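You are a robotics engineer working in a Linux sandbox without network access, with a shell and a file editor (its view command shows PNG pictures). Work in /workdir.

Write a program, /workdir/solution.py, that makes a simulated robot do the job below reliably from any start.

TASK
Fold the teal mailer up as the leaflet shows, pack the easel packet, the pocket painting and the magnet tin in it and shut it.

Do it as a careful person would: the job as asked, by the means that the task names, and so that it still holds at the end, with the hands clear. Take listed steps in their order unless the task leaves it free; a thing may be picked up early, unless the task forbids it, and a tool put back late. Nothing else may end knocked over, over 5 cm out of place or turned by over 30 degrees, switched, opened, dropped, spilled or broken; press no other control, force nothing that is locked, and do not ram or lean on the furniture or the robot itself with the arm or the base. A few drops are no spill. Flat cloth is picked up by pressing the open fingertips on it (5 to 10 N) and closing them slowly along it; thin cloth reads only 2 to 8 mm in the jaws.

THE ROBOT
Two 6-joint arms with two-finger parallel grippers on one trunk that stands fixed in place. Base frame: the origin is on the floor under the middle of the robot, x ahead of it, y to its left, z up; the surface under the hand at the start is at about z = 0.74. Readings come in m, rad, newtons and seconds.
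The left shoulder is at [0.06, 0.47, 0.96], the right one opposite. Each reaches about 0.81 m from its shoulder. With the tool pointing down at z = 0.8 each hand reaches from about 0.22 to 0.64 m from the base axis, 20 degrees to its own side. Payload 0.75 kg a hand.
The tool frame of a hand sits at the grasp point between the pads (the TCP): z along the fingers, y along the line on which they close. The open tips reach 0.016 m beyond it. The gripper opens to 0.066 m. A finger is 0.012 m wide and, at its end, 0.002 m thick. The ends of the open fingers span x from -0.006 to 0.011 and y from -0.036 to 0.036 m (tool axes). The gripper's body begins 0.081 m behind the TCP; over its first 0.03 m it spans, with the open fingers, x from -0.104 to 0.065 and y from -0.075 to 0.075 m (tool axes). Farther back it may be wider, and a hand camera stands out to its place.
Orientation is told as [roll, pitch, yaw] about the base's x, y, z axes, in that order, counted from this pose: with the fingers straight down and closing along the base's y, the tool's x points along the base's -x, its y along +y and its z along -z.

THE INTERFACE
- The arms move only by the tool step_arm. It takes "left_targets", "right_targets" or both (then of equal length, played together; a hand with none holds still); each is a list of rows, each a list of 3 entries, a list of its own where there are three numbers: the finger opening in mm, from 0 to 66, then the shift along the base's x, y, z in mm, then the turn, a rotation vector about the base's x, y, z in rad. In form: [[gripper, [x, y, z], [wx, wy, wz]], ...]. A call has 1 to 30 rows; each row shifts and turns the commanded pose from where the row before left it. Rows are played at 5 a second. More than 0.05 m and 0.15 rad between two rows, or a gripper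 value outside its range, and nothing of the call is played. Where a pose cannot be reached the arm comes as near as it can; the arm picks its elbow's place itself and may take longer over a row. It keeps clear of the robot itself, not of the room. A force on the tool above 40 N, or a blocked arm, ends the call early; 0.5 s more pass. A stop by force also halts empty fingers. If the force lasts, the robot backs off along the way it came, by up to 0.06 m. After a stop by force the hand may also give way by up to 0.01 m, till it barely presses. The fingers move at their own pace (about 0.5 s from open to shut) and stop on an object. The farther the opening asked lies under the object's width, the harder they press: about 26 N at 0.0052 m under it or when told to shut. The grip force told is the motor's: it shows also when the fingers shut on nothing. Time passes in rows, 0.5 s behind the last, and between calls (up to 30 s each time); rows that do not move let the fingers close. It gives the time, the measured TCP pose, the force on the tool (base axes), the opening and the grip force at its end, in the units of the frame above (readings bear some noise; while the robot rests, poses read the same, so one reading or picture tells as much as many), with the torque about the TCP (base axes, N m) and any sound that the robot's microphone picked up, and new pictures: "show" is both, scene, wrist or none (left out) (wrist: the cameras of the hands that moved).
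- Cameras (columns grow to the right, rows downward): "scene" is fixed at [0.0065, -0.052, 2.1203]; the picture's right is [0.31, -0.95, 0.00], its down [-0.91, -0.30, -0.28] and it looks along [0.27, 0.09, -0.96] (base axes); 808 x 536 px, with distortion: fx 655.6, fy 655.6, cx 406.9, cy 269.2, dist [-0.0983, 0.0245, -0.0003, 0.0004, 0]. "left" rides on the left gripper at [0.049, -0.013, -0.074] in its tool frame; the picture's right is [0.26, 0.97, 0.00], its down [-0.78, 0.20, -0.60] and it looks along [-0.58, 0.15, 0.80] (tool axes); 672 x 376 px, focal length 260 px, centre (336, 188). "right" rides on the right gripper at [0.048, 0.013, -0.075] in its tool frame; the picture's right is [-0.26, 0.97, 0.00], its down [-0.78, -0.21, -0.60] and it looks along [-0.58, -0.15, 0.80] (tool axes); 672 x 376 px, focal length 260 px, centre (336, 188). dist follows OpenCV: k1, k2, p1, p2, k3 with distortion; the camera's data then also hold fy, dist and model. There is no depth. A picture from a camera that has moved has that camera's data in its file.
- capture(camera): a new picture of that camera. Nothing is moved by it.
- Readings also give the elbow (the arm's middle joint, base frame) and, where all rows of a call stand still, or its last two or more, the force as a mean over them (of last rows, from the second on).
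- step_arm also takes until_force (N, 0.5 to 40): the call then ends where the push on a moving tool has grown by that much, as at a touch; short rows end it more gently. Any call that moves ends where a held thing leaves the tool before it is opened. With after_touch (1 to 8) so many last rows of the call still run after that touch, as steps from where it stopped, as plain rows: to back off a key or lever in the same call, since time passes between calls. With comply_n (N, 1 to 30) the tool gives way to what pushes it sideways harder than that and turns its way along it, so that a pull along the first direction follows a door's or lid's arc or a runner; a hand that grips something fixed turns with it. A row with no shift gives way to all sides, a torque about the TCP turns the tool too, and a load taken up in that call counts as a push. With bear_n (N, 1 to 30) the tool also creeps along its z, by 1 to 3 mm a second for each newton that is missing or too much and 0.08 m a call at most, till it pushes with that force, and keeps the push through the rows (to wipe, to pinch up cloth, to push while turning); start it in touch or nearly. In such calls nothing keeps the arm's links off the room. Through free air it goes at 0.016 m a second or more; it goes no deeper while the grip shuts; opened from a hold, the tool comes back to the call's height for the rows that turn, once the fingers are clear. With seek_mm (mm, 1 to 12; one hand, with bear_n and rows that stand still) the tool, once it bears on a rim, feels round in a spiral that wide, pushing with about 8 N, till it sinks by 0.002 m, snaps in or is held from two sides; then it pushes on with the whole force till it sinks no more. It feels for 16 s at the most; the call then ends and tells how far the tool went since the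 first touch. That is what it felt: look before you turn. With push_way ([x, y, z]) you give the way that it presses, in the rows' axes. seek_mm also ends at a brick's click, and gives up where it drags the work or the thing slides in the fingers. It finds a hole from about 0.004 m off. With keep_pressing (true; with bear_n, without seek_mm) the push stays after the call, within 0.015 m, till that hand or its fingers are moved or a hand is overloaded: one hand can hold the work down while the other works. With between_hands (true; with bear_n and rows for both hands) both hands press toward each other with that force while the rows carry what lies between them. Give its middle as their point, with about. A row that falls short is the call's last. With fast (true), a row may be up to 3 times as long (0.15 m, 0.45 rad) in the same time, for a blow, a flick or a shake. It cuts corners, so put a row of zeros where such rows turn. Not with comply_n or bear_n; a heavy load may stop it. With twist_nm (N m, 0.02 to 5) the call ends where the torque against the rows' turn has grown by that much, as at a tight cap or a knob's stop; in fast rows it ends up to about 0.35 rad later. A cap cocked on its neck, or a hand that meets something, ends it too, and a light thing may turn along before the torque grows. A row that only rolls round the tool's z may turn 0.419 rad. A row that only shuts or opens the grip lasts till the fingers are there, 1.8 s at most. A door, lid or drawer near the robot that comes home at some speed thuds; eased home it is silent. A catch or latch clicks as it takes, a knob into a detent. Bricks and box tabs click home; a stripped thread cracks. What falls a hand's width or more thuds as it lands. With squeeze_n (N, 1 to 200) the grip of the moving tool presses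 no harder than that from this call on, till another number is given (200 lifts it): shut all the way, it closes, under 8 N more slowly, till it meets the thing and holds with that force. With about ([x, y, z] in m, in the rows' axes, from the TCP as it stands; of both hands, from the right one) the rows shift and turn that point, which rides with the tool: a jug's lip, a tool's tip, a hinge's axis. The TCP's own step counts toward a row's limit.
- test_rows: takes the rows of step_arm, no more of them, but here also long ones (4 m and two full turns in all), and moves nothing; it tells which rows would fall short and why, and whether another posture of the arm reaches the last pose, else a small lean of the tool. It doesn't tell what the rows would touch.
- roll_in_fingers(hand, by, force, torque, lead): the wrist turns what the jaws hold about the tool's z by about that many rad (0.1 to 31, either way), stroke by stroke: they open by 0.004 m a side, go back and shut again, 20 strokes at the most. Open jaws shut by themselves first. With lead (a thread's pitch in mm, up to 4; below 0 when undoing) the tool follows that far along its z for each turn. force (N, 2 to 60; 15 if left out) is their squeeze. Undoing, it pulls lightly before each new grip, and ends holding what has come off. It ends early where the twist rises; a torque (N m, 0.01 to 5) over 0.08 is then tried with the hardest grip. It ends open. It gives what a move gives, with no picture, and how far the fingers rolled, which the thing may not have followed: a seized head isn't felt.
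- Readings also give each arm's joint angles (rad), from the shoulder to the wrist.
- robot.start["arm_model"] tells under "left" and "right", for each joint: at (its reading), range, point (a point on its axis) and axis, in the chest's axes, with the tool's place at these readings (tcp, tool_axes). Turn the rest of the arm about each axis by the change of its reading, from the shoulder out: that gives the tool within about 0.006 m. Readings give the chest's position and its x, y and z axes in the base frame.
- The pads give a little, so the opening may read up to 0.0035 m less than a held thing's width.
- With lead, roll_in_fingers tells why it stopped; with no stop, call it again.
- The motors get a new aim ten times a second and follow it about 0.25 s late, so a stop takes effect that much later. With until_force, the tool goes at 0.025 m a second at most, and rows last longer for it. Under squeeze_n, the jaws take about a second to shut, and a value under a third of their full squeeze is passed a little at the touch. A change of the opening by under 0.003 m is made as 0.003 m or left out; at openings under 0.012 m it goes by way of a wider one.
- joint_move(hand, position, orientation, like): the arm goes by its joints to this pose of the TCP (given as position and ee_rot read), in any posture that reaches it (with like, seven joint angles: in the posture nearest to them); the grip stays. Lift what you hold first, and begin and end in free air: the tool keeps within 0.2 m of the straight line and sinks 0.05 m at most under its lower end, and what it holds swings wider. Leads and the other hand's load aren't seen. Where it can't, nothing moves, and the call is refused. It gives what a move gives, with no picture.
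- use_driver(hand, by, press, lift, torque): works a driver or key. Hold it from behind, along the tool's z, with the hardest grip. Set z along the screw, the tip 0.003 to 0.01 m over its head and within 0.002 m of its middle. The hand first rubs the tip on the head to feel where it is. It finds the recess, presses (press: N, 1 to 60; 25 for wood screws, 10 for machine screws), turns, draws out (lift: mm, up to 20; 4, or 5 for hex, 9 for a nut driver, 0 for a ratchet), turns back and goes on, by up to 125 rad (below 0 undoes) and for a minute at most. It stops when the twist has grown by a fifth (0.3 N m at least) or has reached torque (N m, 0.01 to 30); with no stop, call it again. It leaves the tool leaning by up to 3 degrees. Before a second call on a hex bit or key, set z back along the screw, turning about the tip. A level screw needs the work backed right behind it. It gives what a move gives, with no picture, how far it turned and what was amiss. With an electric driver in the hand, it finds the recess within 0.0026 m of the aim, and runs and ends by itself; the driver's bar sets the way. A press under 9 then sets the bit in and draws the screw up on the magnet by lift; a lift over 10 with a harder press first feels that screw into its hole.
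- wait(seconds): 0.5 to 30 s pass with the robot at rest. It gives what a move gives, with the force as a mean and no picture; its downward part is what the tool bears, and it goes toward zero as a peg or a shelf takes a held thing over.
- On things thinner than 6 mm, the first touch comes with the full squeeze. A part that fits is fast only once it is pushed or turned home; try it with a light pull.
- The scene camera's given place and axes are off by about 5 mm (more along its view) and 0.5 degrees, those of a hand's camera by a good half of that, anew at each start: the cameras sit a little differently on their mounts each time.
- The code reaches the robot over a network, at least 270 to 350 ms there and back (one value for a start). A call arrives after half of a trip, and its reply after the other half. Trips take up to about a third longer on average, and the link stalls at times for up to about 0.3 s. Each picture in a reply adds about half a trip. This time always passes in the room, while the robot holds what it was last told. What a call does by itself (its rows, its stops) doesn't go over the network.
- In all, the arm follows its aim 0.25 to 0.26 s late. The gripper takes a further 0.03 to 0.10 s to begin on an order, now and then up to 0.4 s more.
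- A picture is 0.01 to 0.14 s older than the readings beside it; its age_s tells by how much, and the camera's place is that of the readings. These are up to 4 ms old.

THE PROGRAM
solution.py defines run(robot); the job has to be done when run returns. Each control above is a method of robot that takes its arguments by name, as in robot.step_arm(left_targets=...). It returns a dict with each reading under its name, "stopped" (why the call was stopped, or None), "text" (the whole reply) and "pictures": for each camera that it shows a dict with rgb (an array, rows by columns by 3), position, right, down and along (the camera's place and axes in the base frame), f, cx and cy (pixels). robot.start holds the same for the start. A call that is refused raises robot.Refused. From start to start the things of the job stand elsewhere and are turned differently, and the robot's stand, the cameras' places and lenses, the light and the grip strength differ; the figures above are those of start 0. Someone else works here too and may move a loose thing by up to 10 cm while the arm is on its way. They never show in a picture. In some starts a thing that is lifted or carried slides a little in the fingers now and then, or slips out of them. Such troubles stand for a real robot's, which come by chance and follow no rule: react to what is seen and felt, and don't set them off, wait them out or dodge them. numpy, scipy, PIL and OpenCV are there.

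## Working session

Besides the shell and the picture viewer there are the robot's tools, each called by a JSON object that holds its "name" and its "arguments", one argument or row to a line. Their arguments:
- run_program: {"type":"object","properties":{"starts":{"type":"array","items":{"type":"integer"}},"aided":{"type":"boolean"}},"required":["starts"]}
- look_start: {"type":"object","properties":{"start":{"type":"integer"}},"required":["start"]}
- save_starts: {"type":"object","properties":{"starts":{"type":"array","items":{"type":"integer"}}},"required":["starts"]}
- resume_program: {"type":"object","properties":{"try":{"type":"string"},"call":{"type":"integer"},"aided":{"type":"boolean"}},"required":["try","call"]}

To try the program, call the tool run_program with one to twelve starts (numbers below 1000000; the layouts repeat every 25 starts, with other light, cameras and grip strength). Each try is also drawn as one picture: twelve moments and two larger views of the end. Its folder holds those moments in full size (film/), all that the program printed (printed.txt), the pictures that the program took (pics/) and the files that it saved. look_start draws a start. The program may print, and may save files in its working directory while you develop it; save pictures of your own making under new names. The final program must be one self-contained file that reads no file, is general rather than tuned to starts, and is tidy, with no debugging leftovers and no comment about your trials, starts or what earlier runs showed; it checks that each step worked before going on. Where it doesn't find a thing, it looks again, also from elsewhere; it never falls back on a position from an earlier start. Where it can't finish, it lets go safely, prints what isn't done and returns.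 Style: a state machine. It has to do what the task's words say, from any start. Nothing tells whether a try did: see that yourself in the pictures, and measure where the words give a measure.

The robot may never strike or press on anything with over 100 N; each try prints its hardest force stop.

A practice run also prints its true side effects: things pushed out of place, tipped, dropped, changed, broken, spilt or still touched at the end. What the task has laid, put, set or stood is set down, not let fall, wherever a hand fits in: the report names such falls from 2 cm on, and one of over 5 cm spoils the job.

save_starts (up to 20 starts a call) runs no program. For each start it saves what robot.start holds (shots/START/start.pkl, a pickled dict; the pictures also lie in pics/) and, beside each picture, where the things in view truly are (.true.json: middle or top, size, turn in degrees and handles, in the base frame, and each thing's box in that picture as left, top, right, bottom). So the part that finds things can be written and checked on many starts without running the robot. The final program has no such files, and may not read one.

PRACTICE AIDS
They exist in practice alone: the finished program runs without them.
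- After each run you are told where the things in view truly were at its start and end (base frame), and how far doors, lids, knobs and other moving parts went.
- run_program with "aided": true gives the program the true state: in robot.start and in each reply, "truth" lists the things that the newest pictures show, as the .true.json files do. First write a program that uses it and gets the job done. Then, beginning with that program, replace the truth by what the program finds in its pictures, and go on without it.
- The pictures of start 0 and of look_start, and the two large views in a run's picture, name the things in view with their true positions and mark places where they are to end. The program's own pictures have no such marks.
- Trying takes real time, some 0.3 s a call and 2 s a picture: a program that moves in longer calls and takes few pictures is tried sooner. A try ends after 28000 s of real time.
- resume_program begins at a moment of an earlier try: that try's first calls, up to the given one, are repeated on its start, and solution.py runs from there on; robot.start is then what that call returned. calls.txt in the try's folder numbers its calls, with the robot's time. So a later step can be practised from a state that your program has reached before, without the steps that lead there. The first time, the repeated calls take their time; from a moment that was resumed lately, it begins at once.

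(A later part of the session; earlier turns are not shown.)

```bash
cd /workdir && cat src/d_hand.py src/f_pack.py src/b_mailer.py; cat g.sh s.sh; ls runs/058_start25 runs/058_start25/film
```

```text
# ------------------------------------------------------------------- hands

MIRROR = np.diag([1.0, -1.0, 1.0])
TCP = (0.0, 0.0, 0.0)
UP = np.array([0.0, 0.0, 1.0])
READY = Way((-65, -155, 135), tool(50, 18, 0), OPEN)
BESIDE = Way((-45, -180, 140), tool(62, 18, -10), OPEN)
BODY = np.concatenate([np.stack(np.meshgrid(*[np.linspace(a, b, (b - a) // 14 + 2) for a, b in box]), -1).reshape(-1, 3) for box in (
    ((-15, 15), (-48, 48), (-30, -10)), ((-28, 28), (-58, 58), (-72, -30)), ((-28, 28), (-75, 75), (-98, -72)),
    ((-115, -60), (-24, 24), (-138, -92)), ((40, 65), (-31, 31), (-95, -70)))])


def placed(way, side, pose=np.eye(4)):
    """A way that is written for the right hand in some frame, for either hand in the base frame."""
    mirror = MIRROR if side == LEFT else np.eye(3)
    turn = pose[:3, :3] @ mirror
    return Way(None if way.place is None else turn @ way.place + pose[:3, 3],
               None if way.turn is None else turn @ way.turn @ mirror, way.gap, mirror @ way.at, turn @ way.force)


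def moved(way, shift):
    return way._replace(place=np.add(way.place, shift))


def offset(pose, other):
    """How far two poses lie apart, in mm; a degree counts as 2.5 mm."""
    return np.linalg.norm(nudge_of(inverse(pose) @ other) * np.repeat([1, 2.5], 3))


def span(first, last, step=9.0):
    return np.linspace(first, last, int(abs(last - first) / step) + 2)


class Mailer:
    """What is known of the mailer: its pose, its crease angles and which of them can no longer move."""

    def __init__(self):
        self.pose = None
        self.angles = dict.fromkeys(CREASES, 0.0)
        self.locked = set()

    def lock(self, creases):
        self.locked.update(creases)
        self.angles.update(dict.fromkeys(creases, 89.7))

    def update(self, views, guesses):
        """Fit the state to views and tell how far the mailer has moved; guesses hold (angle, doubt) for some creases."""
        def misfit(state):
            return np.mean([sight.misfit(stacked(*state)) for sight in sights])

        sights, before = [Sight(view) for view in views], self.pose
        expected = {**self.angles, **{crease: angle for crease, (angle, _) in guesses.items()}}
        doubts = {"pose": 4.0, **dict.fromkeys(CREASES, 2.0), **dict.fromkeys(self.locked, 0.01),
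                  **{crease: doubt for crease, (_, doubt) in guesses.items()}}
        state = track(sights, before, expected, doubts)
        if misfit(state) > 0.22:
            doubts.update(dict.fromkeys(guesses, 30.0))
            trials = [track(sights, pose, angles, doubts) for angles in (expected, self.angles)
                      for pose in (before, search_mailer(sights, before, angles))]
            state = max(trials + [state], key=lambda trial: sum(sight.score(stacked(*trial)) for sight in sights))
            check(misfit(state) < 0.35, "the mailer does not look as expected")
        self.pose, self.angles = state
        return offset(before, self.pose)


class Hand:
    """One hand at work on the mailer. All ways are written for the right hand; the left one mirrors them."""

    def __init__(self, rig, mailer, side):
        self.rig, self.mailer, self.side, self.arm = rig, mailer, side, rig.arms[side]

    @property
    def other(self):
        return Hand(self.rig, self.mailer, -self.side)

    def part(self, name):
        return name if name in PANELS else f"{NAME[self.side]} {name.replace('_', ' ')}"

    def angle(self, name):
        return self.mailer.angles[self.part(name)]

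    def on(self, name, point, **changed):
        """Where a point of the flat blank lies on its panel, with some crease angles changed."""
        angles = {**self.mailer.angles, **{self.part(key): angle for key, angle in changed.items()}}
        flip = np.array([1, -self.side, 1])
        return carry(panel_poses(np.eye(4), angles)[self.part(name)], flip * point) * flip

    def where(self, at=TIP):
        flip = np.array([1, -self.side, 1])
        return carry(inverse(self.mailer.pose) @ self.arm.true_pose(), flip * at) * flip

    def turn(self, q=None):
        flip = np.diag([1, -self.side, 1])
        return flip @ (inverse(self.mailer.pose) @ self.arm.true_pose(q))[:3, :3] @ flip

    def squeeze(self, *ways):
        """Shut the jaws along ways; card that gives way in them must not count as lost."""
        try:
            self.go(*ways, speed=1.5)
        except Slip:
            self.go(ways[-1])

    def local(self, pose):
        """The place and the yaw of a pose in the base frame, as the right hand would see them in the mailer's frame."""
        pose = inverse(self.mailer.pose) @ pose
        return pose[:3, 3] * [1, -self.side, 1], -self.side * yaw_of(pose)

    def go(self, *ways, **options):
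        self.rig.move({self.side: [placed(way, self.side, self.mailer.pose) for way in ways]}, **options)

    def posture(self, way):
        way = placed(way, self.side, self.mailer.pose)
        return self.arm.posture(frame(way.turn, way.place - way.turn @ way.at))

    def via(self, way):
        """Ways that lead to a way through the middle of the wrist's range where the tool has far to turn."""
        q = self.posture(way)
        if q is None or abs(q[5] - self.arm.q[5]) < 2.0:
            return [way]
        return [Way((self.where(way.at) + way.place) / 2, self.turn((q + self.arm.q) / 2), way.gap, way.at), way]

    def ease(self, way):
        """How far the arm keeps from its limits at a way, in rad; below zero where it cannot get there."""
        q = self.posture(way)
        return -1.0 if q is None else min(q[2] - 0.45, q[4] - 0.25, 3.0 - abs(q[5]))

    def room(self, way):
        """How far the hand's body keeps from the mailer at a way."""
        way = placed(way, self.side)
        return min(panel_distance(carry(inverse(pose), (BODY - way.at) @ way.turn.T + way.place), PANELS[name])
                   for name, pose in panel_poses(np.eye(4), self.mailer.angles).items())

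    def pause(self, seconds):
        self.rig.call("wait", seconds=seconds)

    def view(self):
        """What the hand's camera sees. An arm that is far off its aim there, in free air, is first set right."""
        aimed = self.arm.true_pose(self.arm.aimed)
        if offset(aimed, self.arm.true_pose()) > 11 and not self.arm.load.any():
            self.rig.jump(self.side, aimed)
        if self.arm.name not in self.rig.reply["pictures"]:
            self.go(Way(None, force=self.arm.load), show="wrist")
        return View(self.rig.reply["pictures"][self.arm.name], self.arm)

    def look(self, *ways, **guesses):
        """Go along ways and update the mailer's state from there; guesses hold (angle, doubt) for creases that moved."""
        self.go(*ways, show="wrist")
        shift = self.mailer.update([self.view()], {self.part(name): guess for name, guess in guesses.items()})
        check(shift < 35, "the mailer has moved")

    def hold(self, x, y, turn, gap, force=15.0):
        """Press the card onto the board with both fingertips."""
        way = Way((x, y, CARD), turn, gap)
        self.go(*self.via(moved(way, max(20, self.where()[2] - 30) * UP)), moved(way, 20 * UP))
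        self.go(way, way._replace(force=-force / 2 * UP), way._replace(force=-force * UP), speed=8)
        check(self.where()[2] < 12, "the fingers did not get down to the card")

    def let_up(self):
        """End a hold. The fingers close in before they rise, since they would lift the mailer by a wall."""
        self.go(Way(None))
        self.go(Way(self.where() + 6 * UP), Way(None, gap=20), Way(None), speed=3)

    def drag(self, way, goal):
        """Slide the mailer, which the jaws grip at a way, to a pose."""
        try:
            self.rig.move({self.side: [placed(way, self.side, goal)]}, speed=8)
        finally:
            grip = placed(way, self.side)
            pose = self.arm.true_pose() @ inverse(frame(grip.turn, grip.place - grip.turn @ grip.at))
            self.mailer.pose = frame(rz(yaw_of(pose)), (*pose[:2, 3], BOARD_Z))

    def rise(self, height=110.0):
        x, y, z = self.where()
        self.go(Way((x, y, max(z, height))), speed=20)

    def unpinch(self, gap=30.0):
        self.go(Way(None))
        self.go(Way(None, gap=gap))
        self.go(Way(self.where() - 50 * self.turn()[:, 2]), speed=15)

    def back_off(self):
        """Leave whatever the hand is at: a carried thing is lowered first, and the fingers go out along their length."""
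        carrying = self.arm.gap_aimed == 0 and self.arm.gap > 25
        if carrying:
            with suppress(Trouble):
                self.go(Way((*self.where()[:2], 3)), speed=5, until_force=10)
        gap = min(OPEN, self.arm.gap + 25) if self.arm.gap > self.arm.gap_aimed + 0.7 else None
        self.go(Way(None))
        self.go(Way(None, gap=gap), squeeze_n=200)
        if abs(self.where()[1]) < 140 or self.where()[2] < 85:
            self.go(Way(self.where() - 60 * self.turn()[:, 2]), speed=15)
        self.rise(125)

    def withdraw(self):
        if self.arm.load.any():
            self.let_up()
        self.rise()
        self.look(READY)

    def lift_edge(self, name, edge, turn, last, push=9.0):
        """Raise a flat panel a little by pressing one fingertip against its edge, while the other hand leans against that."""
        def braced(ways, shares, speed):
            bracing = [Way(None, force=hold - 0.6 * share * thrust) for share in shares]
            self.rig.move({side: [placed(way, self.side, self.mailer.pose) for way in course]
                           for side, course in ((self.side, ways), (-self.side, bracing))}, speed)

        edge, axis = np.array([*edge, 1.0]), np.array([*PANELS[name if name in PANELS else "right " + name.replace("_", " ")].axis, 0])
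        inward, corner, hold = np.cross(axis, UP), (3, -15, 16), self.other.arm.load
        way = Way(self.on(name, edge, **{name: 0}), turn, 30, corner)
        to_hold = MIRROR @ self.other.where() - way.place
        thrust = push * (inward + 0.55 * axis * (to_hold @ axis) / (to_hold @ inward))
        self.go(moved(way, 30 * UP - 8 * inward), moved(way, 15 * UP - 8 * inward))
        self.go(moved(way, -8 * inward), moved(way, -8 * inward)._replace(force=-3 * UP), speed=6)
        check(self.where(corner)[2] < 8, "the finger did not get down to the board")
        shares = (0.2, 0.6, 1.0)
        braced([way._replace(force=share * thrust - 3 * UP) for share in shares] + [way._replace(force=thrust)], shares, 3)
        shift = inward * np.clip((self.where(corner) - way.place) @ inward, -3, 3)
        arc = []
        for angle in span(0, last, 2.5):
            tilt = spin(axis * np.radians(np.interp(angle, [10, last], [0, last - 30])))
            arc.append(Way(self.on(name, edge, **{name: angle}) + shift, tilt @ turn, 30, corner,
                           spin(axis * np.radians(angle)) @ thrust))
        self.go(*arc, speed=6)
        self.pause(1.5)
        braced([Way(arc[-1].place - 22 * inward, turn, 30, corner)], (0.6, 0.3, 0.0), 8)


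# ----------------------------------------------------------------- packing

def outline_of(thing, pose):
    """Points round a thing, seen from above."""
    turns = np.arange(0, 360, 15)
    ring = np.c_[cos(turns), sin(turns), 0 * turns]
    ring = ring if thing is TIN else ring / abs(ring).max(1, keepdims=True)
    return carry(pose, ring * [thing.length / 2, thing.width / 2, 0])[:, :2]


def box(x, y):
    return np.array([(x[0], y[0]), (x[1], y[0]), (x[1], y[1]), (x[0], y[1])], float)


class Space:
    """Where things may lie: within easy reach of the arms, and outside of some shapes, each given with its pose."""

    CELL, CORNER, REACH = 2.0, np.array([0.0, -800.0]), 590

    def __init__(self, arms, shapes):
        free = np.zeros((800, 450), np.uint8)
        for arm in arms:
            cv2.circle(free, self.cells(arm.points[1, :2]).tolist(), int(self.REACH / self.CELL), 1, -1)
        for pose, shape in shapes:
            cv2.fillPoly(free, [self.cells(carry(pose, np.insert(shape, 2, 0, axis=1))[:, :2])], 0)
        self.distances = cv2.distanceTransform(free, cv2.DIST_L2, 5) * self.CELL

    def cells(self, points):
        return np.clip((points - self.CORNER) / self.CELL, 0, [449, 799]).astype(np.int32)

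    def distance(self, points):
        columns, rows = self.cells(points).T
        return self.distances[rows, columns].min()


def free_spot(thing, pose, side, space, board, others):
    """The nearest pose on one side of the board at which a thing is out of the way."""
    def margin(spot):
        outline = outline_of(thing, spot)
        on_board = BOARD_SIZE / 2 - abs(carry(inverse(board), np.insert(outline, 2, 0, axis=1))[:, :2])
        apart = np.linalg.norm(outline[:, None] - others, axis=2).min(initial=99)
        return min(space.distance(outline) - 22, on_board.min() - 3, apart - 35, 0)

    yaws = [yaw_of(pose)] + [90 * whole(yaw_of(pose) / 90) for whole in (np.floor, np.ceil) if thing is not TIN]
    spots = [frame(rz(yaw), (x, side * y, pose[2, 3])) for yaw in yaws for x in range(280, 571, 10) for y in range(200, 521, 10)]
    return max(spots, key=lambda spot: 50 * margin(spot) - offset(pose, spot))


def grasp_for(hand, thing, pose, leans, others, goal=None):
    """The best way to take a thing by its width, with one of some leans of the tool, and to bring it to a goal."""
    def merit(way):
        base = placed(way, hand.side, hand.mailer.pose)
        tips = base.place[:2] + np.outer([-38, 38], base.turn[:2, 1])
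        apart = np.linalg.norm(tips[:, None] - others, axis=2).min(initial=20)
        swing = np.linalg.norm(spin_of(way.turn @ hand.turn().T))
        ends = [way, moved(way, 70 * UP), Way(way.place + goal_place - place, rz(goal_yaw - yaw) @ way.turn)]
        margin = min(*[hand.ease(end) / 0.25 for end in ends], *[(hand.room(end) - 3) / 15 for end in ends], (apart - 3) / 15, 1.0)
        return margin - 0.03 * swing - 3 * way.turn[2, 2] - 3 * abs(way.turn[2, 1])

    (place, yaw), (goal_place, goal_yaw) = hand.local(pose), hand.local(pose if goal is None else goal)
    way = max((Way(place - (THICK - 3) * UP, rz(yaw + turn) @ tool(0, *lean), OPEN)
               for turn in range(0, 360, 24 if thing is TIN else 180) for lean in leans), key=merit)
    check(hand.ease(way) > 0, f"the {thing.name} is out of reach")
    return way


def pick(hand, thing, pose, *choices):
    """Take a thing up; gives its top's pose in the tool's frame."""
    for reach in (110, 50, 50, 50):
        hand.go(*hand.via(moved(grasp_for(hand, thing, pose, *choices), 70 * UP)), show="wrist")
        score, seen = find_thing(thing, hand.view(), frame(origin=pose[:3, 3]), reach)
        check(score > thing.sure, f"the {thing.name} is not where it was seen")
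        seen = frame(pose[:3, :3], seen[:3, 3]) if thing is TIN else seen
        change, pose = offset(pose, seen), seen
        if change < 15:
            break
    way = grasp_for(hand, thing, pose, *choices)
    hand.go(*hand.via(moved(way, 40 * UP)), moved(way, 25 * UP), show="wrist")
    score, seen = find_thing(thing, hand.view(), frame(origin=pose[:3, 3]), 20)
    check(score > thing.sure - 0.1 and np.linalg.norm((seen - pose)[:3, 3]) < 6, f"the {thing.name} has moved")
    hand.go(moved(way, 10 * UP), way, speed=8)
    check(hand.where()[2] < way.place[2] + 8, f"the fingers did not get down beside the {thing.name}")
    hand.go(way._replace(gap=0), *[Way(None)] * 4, squeeze_n=14)
    held = inverse(hand.arm.true_pose()) @ pose
    held[1, 3] = 0
    hand.go(moved(way, 26 * UP)._replace(gap=0), speed=10, show="wrist")
    return in_hand(hand, thing, held)


def find_sunk(thing, view, plane, reach, depths):
    """Like find_thing, for a thing that may have sunk below the plane by one of some depths."""
    found = {depth: find_thing(thing, view, plane @ frame(origin=-depth * UP), reach) for depth in depths}
    return found[max(depths, key=lambda depth: found[depth][0] - 0.04 * (depth > 0))]


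def in_hand(hand, thing, held):
    """Check that a thing is still in the jaws, and see where."""
    check(abs(hand.arm.gap - thing.width + 1) < 5, f"the {thing.name} is not in the jaws")
    score, seen = find_sunk(thing, hand.view(), hand.arm.true_pose() @ held, 30, (0, 6, 11))
    return inverse(hand.arm.true_pose()) @ seen if score > thing.sure - 0.05 else held


def set_down(hand, thing, held, place, turn):
    """Lower a held thing till the middle of its underside is at a place, and let go."""
    way = Way(place, turn, 0, carry(held, -THICK * UP) * [1, -hand.side, 1])
    height = hand.where(way.at)[2] - place[2]
    hand.go(moved(way, height * UP), moved(way, 12 * UP), moved(way, 5 * UP), moved(way, -UP), speed=14)
    hand.go(Way(None, gap=min(OPEN, thing.width + 13)), squeeze_n=200)
    hand.go(Way(hand.where() + max(height, 45) * UP), speed=14)


def set_aside(hand, thing, pose, goal, others):
    held = pick(hand, thing, pose, [(out, back) for out in (0, -9, 9) for back in (0, -20, 20, -33, 33)], others, goal)
    (_, yaw), (place, goal_yaw) = hand.local(hand.arm.true_pose() @ held), hand.local(goal)
    set_down(hand, thing, held, place - THICK * UP, rz(0 if thing is TIN else goal_yaw - yaw) @ hand.turn())
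    hand.rise(140)


def pack(hand, thing, pose, level, others):
    """Lay a thing in the middle of the mailer, on top of what is there up to a level."""
    crosswise = thing.length > 85
    yaw, lean = (-90, -17) if crosswise else (180, -13)
    turn = tool(yaw, 0, lean)
    held = pick(hand, thing, pose, [(0, 0 if crosswise else 13)], others)
    x, y, z = hand.where()
    hand.go(Way((x, min(y, -300), z)), Way((min(x, 0), min(y, -300), z)))
    hand.go(*hand.via(Way((-25, -255, z), tool(yaw - 15 * np.sign(yaw), 0, lean))))
    hand.other.look(BESIDE)
    hand.go(Way((-25, -175, 106)), Way((-25, -25, 106), turn), Way((0, 0, 92)), show="wrist")
    held = in_hand(hand, thing, held)
    hand.other.look(BESIDE)
    set_down(hand, thing, held, np.array([5, 0, level + (5.5 if crosswise else 0)]), turn)
    check(lies_inside(hand, thing, level), f"the {thing.name} does not lie in the mailer")


def lies_inside(hand, thing, level):
    """Look into the mailer for a thing that lies on a level, and draw the hand aside."""
    hand.go(Way((-15, 0, 105), gap=OPEN), show="wrist")
    score, _ = find_sunk(thing, hand.view(), hand.mailer.pose @ frame(origin=(0, 0, level + THICK)), 60, np.arange(0, level, THICK))
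    hand.go(Way((-35, -60, 110)), Way((-50, -190, 120)))
    hand.go(*hand.via(BESIDE))
    return score > thing.sure - 0.05


# ------------------------------------------------------------------ mailer

BOARD_Z = 748.8
BOARD_SIZE = np.array([450.0, 820.0])
CARD = 2.9

Panel = namedtuple("Panel", "parent pivot axis outline")


def mirrored(half):
    """A whole outline from its left half, anticlockwise."""
    half = np.array(half, float)
    return np.r_[half, half[::-1] * [1, -1]]


def cut_panels():
    """The panels of the flat blank, each after the one that it hangs on."""
    panels = {
        "floor": Panel(None, (0, 0), (0, 1), mirrored([(54, 88.2), (-54, 88.2)])),
        "front": Panel("floor", (-54, 0), (0, 1), mirrored([(-54, 85), (-123, 85), (-123, 11.2), (-115, 8), (-112, 2)])),
        "back": Panel("floor", (54, 0), (0, -1), mirrored([(123, 85), (54, 85)])),
        "lid": Panel("back", (123, 0), (0, -1), mirrored([(228, 77), (123, 77)])),
        "flap": Panel("lid", (228, 0), (0, -1),
                      mirrored([(291.1, 52.3), (287.7, 63.2), (278.4, 70.8), (268.4, 72.6), (228, 72.5)])),
    }
    ear = np.array([(121.2, 85), (119.4, 110.6), (105.2, 135.2), (61, 135.2), (57.2, 131.5), (57.2, 85)])
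    wing = [(222, 77), (200.4, 137.4), (170.3, 137.4), (150.3, 121.8), (136.9, 106.9), (129.8, 94.5), (124.9, 77)]
    inner = [(51.3, 164.2), (48.4, 231.8), (38, 231.8), (37, 234.8), (18, 234.8), (17, 231.8)]
    inner += [(-x, y) for x, y in inner[::-1]]
    for side, name in NAME.items():
        for part, parent, pivot, outline in (
                ("front ear", "front", 85, ear[::-1] * [-1, 1]),
                ("back ear", "back", 85, ear),
                ("wing", "lid", 77, wing),
                ("outer", "floor", 88.2, [(55.5, 88.2), (55.5, 157.3), (-55.5, 157.3), (-55.5, 88.2)]),
                ("top", name + " outer", 157.3, [(51.5, 157.3), (51.3, 164.2), (-51.3, 164.2), (-51.5, 157.3)]),
                ("inner", name + " top", 164.2, inner)):
            outline = (np.array(outline, float) * [1, side])[::side]
            panels[f"{name} {part}"] = Panel(parent, (0, pivot * side), (side, 0), outline)
    return panels


PANELS = cut_panels()
BLANK = mirrored([
    (291.1, 52.3), (287.7, 63.2), (278.4, 70.8), (268.4, 72.6), (228, 72.5), (228, 77), (222, 77.3), (200.4, 137.4),
    (170.3, 137.4), (150.3, 121.8), (136.9, 106.9), (129.8, 94.5), (124.9, 77.3), (123, 77), (123, 85), (121.1, 85.1),
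    (119.4, 110.6), (105.2, 135.2), (61, 135.2), (55.5, 131.5), (55.5, 160), (51.5, 160), (48.4, 231.8), (38, 231.8),
    (37, 234.8), (18, 234.8), (17, 231.8), (-17, 231.8), (-18, 234.8), (-37, 234.8), (-38, 231.8), (-48.4, 231.8),
    (-51.5, 160), (-55.5, 160), (-55.5, 131.5), (-61, 135.2), (-105.2, 135.2), (-119.4, 110.6), (-121.1, 85.1),
    (-123, 85), (-123, 11.2), (-115, 8), (-112, 2)])


def panel_poses(pose, angles):
    """Where the flat blank's coordinates of each panel lie when the creases have these angles."""
    poses = {"floor": pose}
    for name, panel in PANELS.items():
        if panel.parent:
            pivot = np.array([*panel.pivot, CARD / 2])
            turn = spin(np.array([*panel.axis, 0]) * np.radians(angles[name]))
            poses[name] = poses[panel.parent] @ frame(turn, pivot - turn @ pivot)
    return poses


def panel_distance(points, panel):
    """How near the nearest of some points, given in the flat blank's coordinates, comes to a panel's bounds."""
    return np.linalg.norm(points - np.clip(points, [*panel.outline.min(0), 0], [*panel.outline.max(0), CARD]), axis=1).min()
#!/bin/bash
# g.sh run from to [width]
awk -v a=$2 -v b=$3 '/^[0-9]+ /{n=$1} n>=a&&n<=b' runs/$1/printed.txt | grep -v '^ *\.\?$\|checkpoint' | sed 's/  */ /g; s/ | / /' | awk '{m=""; for(i=1;i<=NF;i++) if($i~/^M\(/){ if($i==last) $i=""; else last=$i}; print}' | cut -c1-${4:-150}
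#!/bin/bash
# s.sh N : short summary of the last N runs
for d in $(ls -d runs/* | tail -$1); do echo "== $d $(grep -h '^cal' $d/printed.txt | tr '\n' ' ')"; awk '/^[0-9]+ /{n=$1} /^Trouble|^UNDONE|^CRASH|Error|could not|^Not done|^The mailer/{print n, $0}' $d/printed.txt | sed 's/Trouble in the step//' | cut -c1-${2:-130}; done
runs/058_start25:
calls.txt
ck_end.pkl
ck_s0.pkl
ck_s1.pkl
ck_s10.pkl
ck_s11.pkl
ck_s12.pkl
ck_s2.pkl
ck_s3.pkl
ck_s4.pkl
ck_s5.pkl
ck_s6.pkl
ck_s7.pkl
ck_s8.pkl
ck_s9.pkl
film
film.png
log.pkl
pics
printed.txt
solution.py

runs/058_start25/film:
00_0s.png
01_37s.png
02_97s.png
03_139s.png
04_199s.png
05_286s.png
06_447s.png
07_619s.png
08_770s.png
09_907s.png
10_1124s.png
11_1279s.png
```

```bash
cd /workdir && for s in 3 24 19 20 16 10 25 34 36 38 39 40; do echo "== $s"; ./g.sh 058_start$s 300 460 | grep -A9 -- '-- shut_lid' | head -10 | tail -5; ./g.sh 058_start$s 300 460 | grep -A11 -- '-- shut_lid' | sed -n '11,12p'; done
```

```text
== 3
 see (370,-7)y2 Lid=-2 T=58 LW=116[88] LT=90[93] LI=90[86] 
407 r(53,10,208) e(0,1,-1) F(1,2,2) g53.6  T=62
408 r(-15,11,112) e(-1,3,2) F(0,2,5) g53.9 M(371,-2)y2 T=113 Lid=44 B=91 
409 r(-19,12,97) e(-1,3,2) F(-1,-2,5) g54.2  Lid=55 RW=88
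410 r(-17,15,95) e(-1,6,8) F(-5,-6,6) g53.9 M(372,-2)y2 T=108 Lid=61 
411 r(-23,12,87) e(2,5,6) F(-3,-4,3) g63.9 M(371,-3)y2 Lid=74 T=102 
412 r(-26,10,77) e(0,3,0) F(-3,-2,8) g63.9  Lid=91 T=88
== 24
 see (375,-7)y4 Lid=-2 T=55 LW=96[88] 
388 r(55,10,210) e(2,1,-1) F(0,2,3) g53.9  T=58
389 r(-15,11,112) e(-1,3,2) F(-1,0,5) g54.2 M(382,-6)y3 T=115 Lid=41 B=91 
390 r(-17,13,98) e(0,4,3) F(-1,0,6) g54.6  Lid=52
391 r(-14,15,95) e(1,6,7) F(-5,-6,6) g54.6  Lid=57
392 r(-22,14,87) e(3,6,6) F(-3,-3,4) g66.1 M(382,-7)y3 Lid=71 T=104 
393 r(-25,11,76) e(1,4,-1) F(-4,-4,6) g66.1  Lid=91 T=88
== 19
 see (378,-7)y4 Lid=-2 T=56 LW=91[88] LT=90[94] LI=90[86] 
392 r(52,9,210) e(-1,0,1) F(1,1,3) g53.6  T=60
393 r(-17,11,111) e(-3,2,1) F(0,1,5) g54.1 M(385,-3)y5 T=110 Lid=45 B=91 RW=88 
394 r(-20,12,97) e(-2,3,2) F(0,0,6) g54.1  Lid=56
395 r(-18,14,93) e(-3,6,6) F(-5,-6,6) g53.8  T=107 Lid=63
396 r(-24,12,86) e(1,5,5) F(-4,-4,2) g66.0 M(385,-4)y5 Lid=75 T=102 
397 r(-27,11,77) e(-1,3,0) F(-2,-2,8) g66.0 M(384,-4)y5 Lid=91 T=88 F=89 
== 20
 see (372,-15)y8 Lid=-2 T=55 LT=90[94] LI=90[86] 
430 r(50,11,210) e(-3,2,0) F(0,0,3) g54.0  T=60
431 r(-15,11,110) e(-1,3,0) F(0,0,5) g54.4 M(375,-17)y7 T=116 Lid=42 B=91 RW=88 
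432 r(-18,11,99) e(-1,3,4) F(-1,0,6) g54.8  T=114 Lid=51
433 r(-17,14,95) e(-2,5,7) F(-6,-7,7) g54.8  T=110 Lid=58
434 r(-24,13,88) e(1,6,6) F(-3,-4,3) g65.9  Lid=71 T=104
435 r(-28,12,76) e(-2,4,-2) F(-1,-2,7) g65.5 M(374,-18)y7 Lid=92 T=88 LW=89 
== 16
 see (373,-9)y5 Lid=-2 T=56 LW=110[89] LT=90[93] LI=90[86] 
385 r(49,9,210) e(-4,0,0) F(0,2,4) g53.8  T=62
386 r(-14,10,114) e(1,1,4) F(-1,1,5) g54.5  T=120 Lid=38 B=91 RW=88
387 r(-19,11,99) e(-1,2,4) F(0,0,6) g54.5  T=118 Lid=50
388 r(-19,13,95) e(-4,5,8) F(-6,-7,7) g54.4  T=113 Lid=59
389 r(-26,13,87) e(-1,6,6) F(-3,-3,4) g66.1  Lid=72 T=103
390 r(-29,11,77) e(-4,3,0) F(-5,-4,7) g66.1 M(360,-13)y4 Lid=91 T=88 F=89 
== 10
 see (373,-11)y3 Lid=-1 T=54 RW=106[88] 
388 r(54,8,210) e(2,-1,-1) F(-1,1,3) g54.0  T=58
389 r(-15,12,111) e(-1,3,1) F(-1,1,4) g54.2 M(368,-8)y3 T=116 Lid=42 B=91 LW=88 
390 r(-17,12,98) e(0,3,3) F(0,1,6) g54.7  Lid=51
391 r(-16,14,94) e(0,5,6) F(-5,-7,7) g54.7  Lid=58
392 r(-23,13,86) e(2,6,4) F(-3,-4,4) g64.3  Lid=74 T=103
393 r(-26,11,77) e(0,4,0) F(-1,2,8) g63.8 M(367,-9)y3 Lid=91 T=88 
== 25
 see (382,-14)y3 Lid=-1 T=56 LW=102[90] LT=90[94] LI=90[86] misfit 0.19
402 r(52,10,207) e(0,2,-3) F(0,0,2) g53.7  T=63 Lid=-0
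403 r(-18,12,109) e(-4,3,-1) F(-1,1,5) g53.7 M(384,-10)y4 T=108 Lid=48 B=91 
404 r(-20,12,99) e(-2,4,4) F(-2,-1,9) g54.3  Lid=54
405 r(-15,16,101) e(1,7,13) F(-5,-7,11) g54.6 
406 r(-26,14,85) e(0,6,4) F(-4,-3,4) g63.6 M(384,-11)y4 Lid=76 T=63 
407 r(-27,13,81) e(-1,6,4) F(-1,1,11) g65.7  Lid=86 T=53
== 34
 see (374,-6)y2 Lid=-2 T=56 LW=106[89] 
450 r(52,8,209) e(-1,-1,-1) F(-1,0,0) g54.0  T=62
451 r(-16,12,109) e(-2,3,-1) F(0,1,4) g54.5 M(377,-9)y2 T=109 Lid=47 B=91 
452 r(-20,12,96) e(-3,4,1) F(-1,0,6) g52.2  Lid=59
453 r(-18,14,92) e(-2,5,5) F(-6,-7,6) g53.0  T=105 Lid=66 RW=89
454 r(-24,12,85) e(1,5,4) F(-3,-4,3) g66.0  Lid=77 T=100
455 r(-26,11,78) e(0,4,1) F(2,2,12) g65.8  Lid=91 T=88
== 36
 see (377,-10)y4 Lid=-2 T=58 LW=101[90] LT=90[93] LI=90[86] 
409 r(50,8,208) e(-2,-1,0) F(0,0,2) g54.0  T=65
410 r(-18,8,111) e(-3,0,1) F(-1,0,4) g54.2 M(378,-8)y4 T=110 Lid=46 B=91 RW=88 
411 r(-20,9,98) e(-2,1,3) F(-2,0,5) g54.0  Lid=55
412 r(-17,12,97) e(-2,3,9) F(-5,-6,6) g53.9  T=107 Lid=60
413 r(-24,11,90) e(1,3,9) F(-4,-4,4) g65.9  Lid=70 T=104
414 r(-28,9,77) e(-2,1,0) F(-4,-4,7) g65.9 M(377,-10)y4 Lid=91 T=88 
== 38
 see (371,-13)y7 Lid=-2 T=56 LW=101[88] LT=90[94] LI=90[86] 
397 r(53,10,210) e(0,1,0) F(0,1,3) g54.0  T=59
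398 r(-16,11,112) e(-2,2,2) F(0,1,5) g54.4 M(373,-10)y7 T=112 Lid=43 B=91 RW=88 
399 r(-19,11,99) e(-1,2,4) F(-1,0,6) g53.3  Lid=52
400 r(-18,14,95) e(-3,6,7) F(-5,-6,6) g53.6  T=109 Lid=60
401 r(-25,13,88) e(1,5,7) F(-2,-3,3) g64.3 M(372,-11)y7 Lid=72 T=103 
402 r(-28,10,77) e(-3,2,-1) F(-2,-3,4) g64.0  Lid=91 T=88 LW=89
== 39
 see (368,-7)y4 Lid=-1 T=57 
381 r(49,9,210) e(-3,0,0) F(0,1,2) g54.0  T=62
382 r(-12,9,114) e(2,0,4) F(1,1,6) g52.4  T=119 Lid=38 B=91 LW=88 RW=88
383 r(-19,10,99) e(-2,1,4) F(0,1,6) g52.6  T=115 Lid=52
384 r(-20,12,94) e(-5,4,7) F(-6,-7,6) g52.6  T=110 Lid=60
385 r(-26,11,87) e(-1,4,5) F(-3,-4,4) g64.0  Lid=73 T=103 RT=92
386 r(-29,9,76) e(-3,2,-1) F(-4,-5,7) g63.7 M(358,-7)y3 Lid=91 T=88 F=89 
== 40
 see (381,-16)y5 Lid=-1 T=55 LW=97[88] LT=90[85] LI=90[95] RW=104[90] 
402 r(54,9,211) e(2,1,1) F(1,2,2) g54.0  T=58
403 r(-13,12,113) e(1,3,3) F(-1,1,6) g54.3 M(375,-10)y6 T=116 Lid=40 B=91 
404 r(-17,13,100) e(1,4,5) F(0,0,6) g54.3  Lid=50
405 r(-14,15,96) e(1,7,9) F(-5,-7,7) g54.3  Lid=56
406 r(-24,15,87) e(2,7,6) F(-4,-4,3) g66.1  Lid=72 T=104
407 r(-27,12,77) e(-1,4,-1) F(-3,-2,6) g66.1 M(374,-12)y6 Lid=91 T=88 F=89 LW=89 
```

```bash
cd /workdir && sed -n 60,302p src/a_core.py; cat e.py build.py
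```

```text
def sin(angle):
    return np.sin(np.radians(angle))


def cos(angle):
    return np.cos(np.radians(angle))


def unit(v):
    return v / (np.linalg.norm(v, axis=-1, keepdims=True) + 1e-12)


def frame(rotation=np.eye(3), origin=(0, 0, 0)):
    pose = np.eye(4)
    pose[:3, :3], pose[:3, 3] = rotation, origin
    return pose


def inverse(pose):
    return frame(pose[:3, :3].T, -pose[:3, :3].T @ pose[:3, 3])


def carry(pose, points):
    return np.asarray(points, float) @ pose[:3, :3].T + pose[:3, 3]


def nudge(six):
    """A small motion: three shifts in mm and a rotation vector in degrees."""
    return frame(spin(np.radians(six[3:])), six[:3])


def nudge_of(pose):
    return np.r_[pose[:3, 3], np.degrees(spin_of(pose[:3, :3]))]


def yaw_of(pose):
    return np.degrees(np.arctan2(pose[1, 0], pose[0, 0]))


DOWN = np.diag([-1.0, 1.0, -1.0])


def tool(yaw=0.0, out=0.0, back=0.0):
    """The right tool pointing down, turned by yaw, then leaning out and away from the robot."""
    return ry(back) @ rx(out) @ rz(yaw) @ DOWN


# -------------------------------------------------------------------- arms

TIP = (3.0, 0.0, 16.0)
OPEN = 66.0

# A place for the tool's point `at`, the tool's turn, the finger gap and the force to exert.
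Way = namedtuple("Way", "place turn gap at force", defaults=(None, None, TIP, (0, 0, 0)))


class Arm:
    """Kinematics of one arm, with its calibration and the state of its command."""

    JOINTS = [0, 1, 3, 4, 5, 6]
    PLAY = np.radians([0.2, 0.78, 0.6, 0.24, 0.2, 0.38])
    SAG = np.radians([0.0, 0.15, 0.17, 1.3, 0.4, 0.0])
    STIFFNESS = np.array([66.0, 300.0, 250.0, 40.0, 75.0, 14.0])

    def __init__(self, side, start):
        self.side, self.name = side, NAME[side]
        model = start["arm_model"][self.name]
        chest = np.array(start["chest position"]) * 1000
        self.axes = unit(np.array(model["axis"])[self.JOINTS])
        self.points = np.array(model["point"])[self.JOINTS] * 1000 + chest
        self.zero = np.array(model["at"])[self.JOINTS]
        self.range = np.array(model["range"])[self.JOINTS]
        self.end = frame(spin(spin_of(np.array(model["tool_axes"]).T)), np.array(model["tcp"]) * 1000 + chest)
        self.errors = np.zeros(18)
        self.read(start)
        self.rest_at(self.q)
        self.gap_aimed = OPEN

    def rest_at(self, q):
        self.aimed, self.command = q, self.chain(q - self.sag(q))[0]
        self.slack, self.load = np.zeros(6), np.zeros(3)

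    def read(self, reply):
        turn = Rotation.from_euler("xyz", reply[self.name + "_ee_rot"]).as_matrix() @ DOWN
        self.reading = frame(turn, np.array(reply[self.name + "_position"]) * 1000)
        self.q = self.solve(self.reading, np.array(reply[self.name + "_joint angles"])[self.JOINTS])[0]
        self.gap = reply[self.name + "_finger_gap"] * 1000
        self.force = np.array(reply[self.name + "_force"])

    def chain(self, q):
        """The tool's pose as the motors tell it, and a point and the axis of each joint."""
        turn, shift, points, axes = np.eye(3), np.zeros(3), [], []
        for point, axis, angle in zip(self.points, self.axes, q - self.zero):
            points.append(turn @ point + shift)
            axes.append(turn @ axis)
            turn = turn @ spin(axis * angle)
            shift = points[-1] - turn @ point
        return frame(turn, shift) @ self.end, np.array(points), np.array(axes)

    def solve(self, pose, q):
        """The joint angles near q for a pose, and by how much they miss it."""
        for _ in range(25):
            now, points, axes = self.chain(q)
            miss = np.r_[pose[:3, 3] - now[:3, 3], 200 * spin_of(pose[:3, :3] @ now[:3, :3].T)]
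            if np.linalg.norm(miss) < 0.02:
                break
            jac = np.r_[np.cross(axes, now[:3, 3] - points).T, 200 * axes.T]
            step = np.linalg.solve(jac.T @ jac + 9 * np.eye(6), jac.T @ miss)
            q = q + step * min(1.0, 0.4 / (abs(step).max() + 1e-9))
        return q, np.linalg.norm(miss)

    def sag(self, q):
        """How far the links' weight pulls each joint off its command."""
        pose, p, axes = self.chain(q)
        masses = [(1, 0.79, 0.3 * p[1] + 0.7 * p[2]), (2, 0.32, (p[2] + p[3]) / 2), (3, 0.41, (p[3] + p[4]) / 2),
                  (4, 0.115, (p[4] + p[5]) / 2), (5, 0.59, carry(pose, (-24, 0, -91)))]
        torque = np.zeros(6)
        for last, mass, centre in masses:
            lever = (centre - p[:last + 1]) * mass * 0.00981
            torque[:last + 1] += axes[:last + 1, 1] * lever[:, 0] - axes[:last + 1, 0] * lever[:, 1]
        return torque * self.SAG

    def stand(self, errors):
        foot = frame(origin=self.points[1])
        return foot @ nudge(errors[6:12]) @ inverse(foot)

    def true_pose(self, q=None, errors=None):
        errors = self.errors if errors is None else errors
        return self.stand(errors) @ self.chain((self.q if q is None else q) + np.radians(errors[:6]))[0]

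    def joints_for(self, pose, q):
        """The joint angles near q for a pose; at the end of the wrist's range the tool rolls a little less."""
        q, miss = self.solve(inverse(self.stand(self.errors)) @ pose, q + np.radians(self.errors[:6]))
        q = q - np.radians(self.errors[:6])
        q[5] += np.clip(np.clip(q[5], *self.range[5] * 0.975) - q[5], -0.2, 0.2)
        if miss > 0.5 or q[2] < 0.42 or (q < self.range[:, 0] + 0.03).any() or (q > self.range[:, 1] - 0.03).any():
            raise Trouble(f"a pose is out of the {self.name} arm's reach")
        return q

    def posture(self, pose):
        """The joint angles for a pose with the tool roughly down, or None."""
        reach = pose[:3, 3] - self.points[1]
        heading = np.arctan2(reach[1], reach[0])
        roll = (heading - np.arctan2(-pose[1, 0], -pose[0, 0]) + np.pi) % (2 * np.pi) - np.pi
        try:
            return self.joints_for(pose, np.array([-self.side * heading, 0.3, 1.5, 0.0, 1.3, -self.side * roll]))
        except Trouble:
            return None

    def course(self, ways, speed):
        """Cut ways into steps: (joint angles, finger gap, force, the point that exerts it)."""
        steps, q, gap, load = [], self.aimed, self.gap_aimed, self.load
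        pose = self.true_pose(q)
        for way in ways:
            at, turn = np.array(way.at, float), pose[:3, :3]
            begin = carry(pose, at)
            shift = np.zeros(3) if way.place is None else way.place - begin
            swing = np.zeros(3) if way.turn is None else spin_of(way.turn @ turn.T)
            gap = gap if way.gap is None else way.gap
            count = int(max(np.linalg.norm(shift) / speed, np.linalg.norm(swing) / 0.115)) + 1
            for part in np.arange(1, count + 1) / count:
                now = spin(swing * part) @ turn
                pose = frame(now, begin + shift * part - now @ at)
                q = self.joints_for(pose, q)
                steps.append((q, gap, load + (way.force - load) * part, at))
            load = np.array(way.force, float)
        return steps

    def row(self, q, gap, load, at):
        """The row for one step, led ahead of the joints' friction, sag and give."""
        self.slack = np.clip(self.slack + (q - self.aimed) / 0.001, -1, 1)
        pose, points, axes = self.chain(q)
        give = np.cross(axes, carry(pose, at) - points) @ load / 1000 / self.STIFFNESS
        command = self.chain(q - self.sag(q) + self.slack * self.PLAY + give)[0]
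        shift = command[:3, 3] - self.command[:3, 3]
        swing = spin_of(command[:3, :3] @ self.command[:3, :3].T)
        shift *= min(1.0, 49.5 / (np.linalg.norm(shift) + 1e-9))
        swing *= min(1.0, 0.149 / (np.linalg.norm(swing) + 1e-9))
        self.command = frame(spin(swing) @ self.command[:3, :3], self.command[:3, 3] + shift)
        self.aimed, self.gap_aimed, self.load = q, gap, load
        return [float(gap), shift.tolist(), swing.tolist()]


class Rig:
    """Both arms, moved along ways that are given in the base frame."""

    def __init__(self, robot):
        self.robot, self.reply, self.clicks = robot, robot.start, 0
        self.arms = {side: Arm(side, robot.start) for side in NAME}

    def call(self, control, **arguments):
        try:
            self.reply = getattr(self.robot, control)(**arguments)
        except self.robot.Refused as refusal:
            raise Trouble(f"{control} was refused: {refusal}")
        for arm in self.arms.values():
            arm.read(self.reply)
        self.clicks += sum(line.count("click") for line in self.reply["text"].splitlines() if line.startswith("heard"))
        return self.reply

    def jump(self, side, pose):
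        """Go to a pose by the joints; after this the commanded pose is known exactly."""
        arm = self.arms[side]
        q = arm.course([Way(pose[:3, 3], pose[:3, :3], at=(0, 0, 0))], 40)[-1][0]
        command = arm.chain(q - arm.sag(q))[0]
        self.call("joint_move", hand=arm.name, position=(command[:3, 3] / 1000).tolist(),
                  orientation=Rotation.from_matrix(command[:3, :3] @ DOWN).as_euler("xyz").tolist(),
                  like=np.insert(q, 2, 0.0).tolist())
        arm.rest_at(q)

    def regain(self, moving):
        """A stop resets the commands of both arms: set them anew, and let a hand that holds the card press on."""
        holds = {}
        for side, arm in self.arms.items():
            if side not in moving and arm.load.any():
                aimed = arm.true_pose(arm.aimed)
                holds[side] = [Way(carry(aimed, TIP), aimed[:3, :3], force=arm.load * [0, 0, share]) for share in (0.5, 1)]
            arm.rest_at(arm.q)
            with suppress(Trouble):
                self.jump(side, arm.true_pose())
        if holds:
            self.move(holds)

    def move(self, ways, speed=32.0, show="none", **options):
        """Play the ways of one hand or of both, given as {side: [Way, ...]}."""
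        courses = {self.arms[side]: self.arms[side].course(ways[side], speed) for side in ways}
        length = max(map(len, courses.values()))
        for first in range(0, length, 30):
            rows, before = {arm.name + "_targets": [] for arm in courses}, []
            for i in range(first, min(first + 30, length)):
                before.append({arm: (arm.command, arm.aimed, arm.load) for arm in courses})
                for arm, steps in courses.items():
                    rows[arm.name + "_targets"].append(arm.row(*steps[min(i, len(steps) - 1)]))
            reply = self.call("step_arm", show=show if first + 30 >= length else "none", **rows, **options)
            if reply["stopped"]:
                self.regain(ways)
                raise (Slip if "left the tool" in reply["stopped"] else Trouble)(f"a move ended early: {reply['stopped']}")
            short = re.search(r"out of reach.*?row (\d+)", reply["text"])
            if short:
                for arm, state in before[int(short[1]) - 1].items():
                    arm.command, arm.aimed, arm.load = state
                raise Trouble("a move fell short")
def experiment(job,L,R):
    globals()['TRIES']=3
    print('UNDONE',work(job,0))
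# build.py exp.py [run_number checkpoint|call]  -> solution.py ;  build.py  -> final
import sys,glob,base64,zlib,pickle
def state(run,ck):
    d=glob.glob(f'runs/{run}') or glob.glob(f'runs/{run}*'); assert len(d)==1,d
    if ck.isdigit(): b=[e['state'] for e in pickle.load(open(d[0]+'/log.pkl','rb')) if e['n']==int(ck)][0]
    else: b=open(f'{d[0]}/ck_{ck}.pkl','rb').read()
    print('resume',d[0][5:],'call',pickle.loads(b)['n']); return b
if __name__=='__main__':
    src=''.join(open(f).read() for f in sorted(glob.glob('src/*.py')))
    if len(sys.argv)>1:
        st=base64.b64encode(zlib.compress(state(*sys.argv[2:4]))).decode() if len(sys.argv)>2 else None
        src+=open('dev.py').read()+f'STATE={st!r}\n'+open(sys.argv[1]).read()
    compile(src,'solution.py','exec'); open('solution.py','w').write(src)
```

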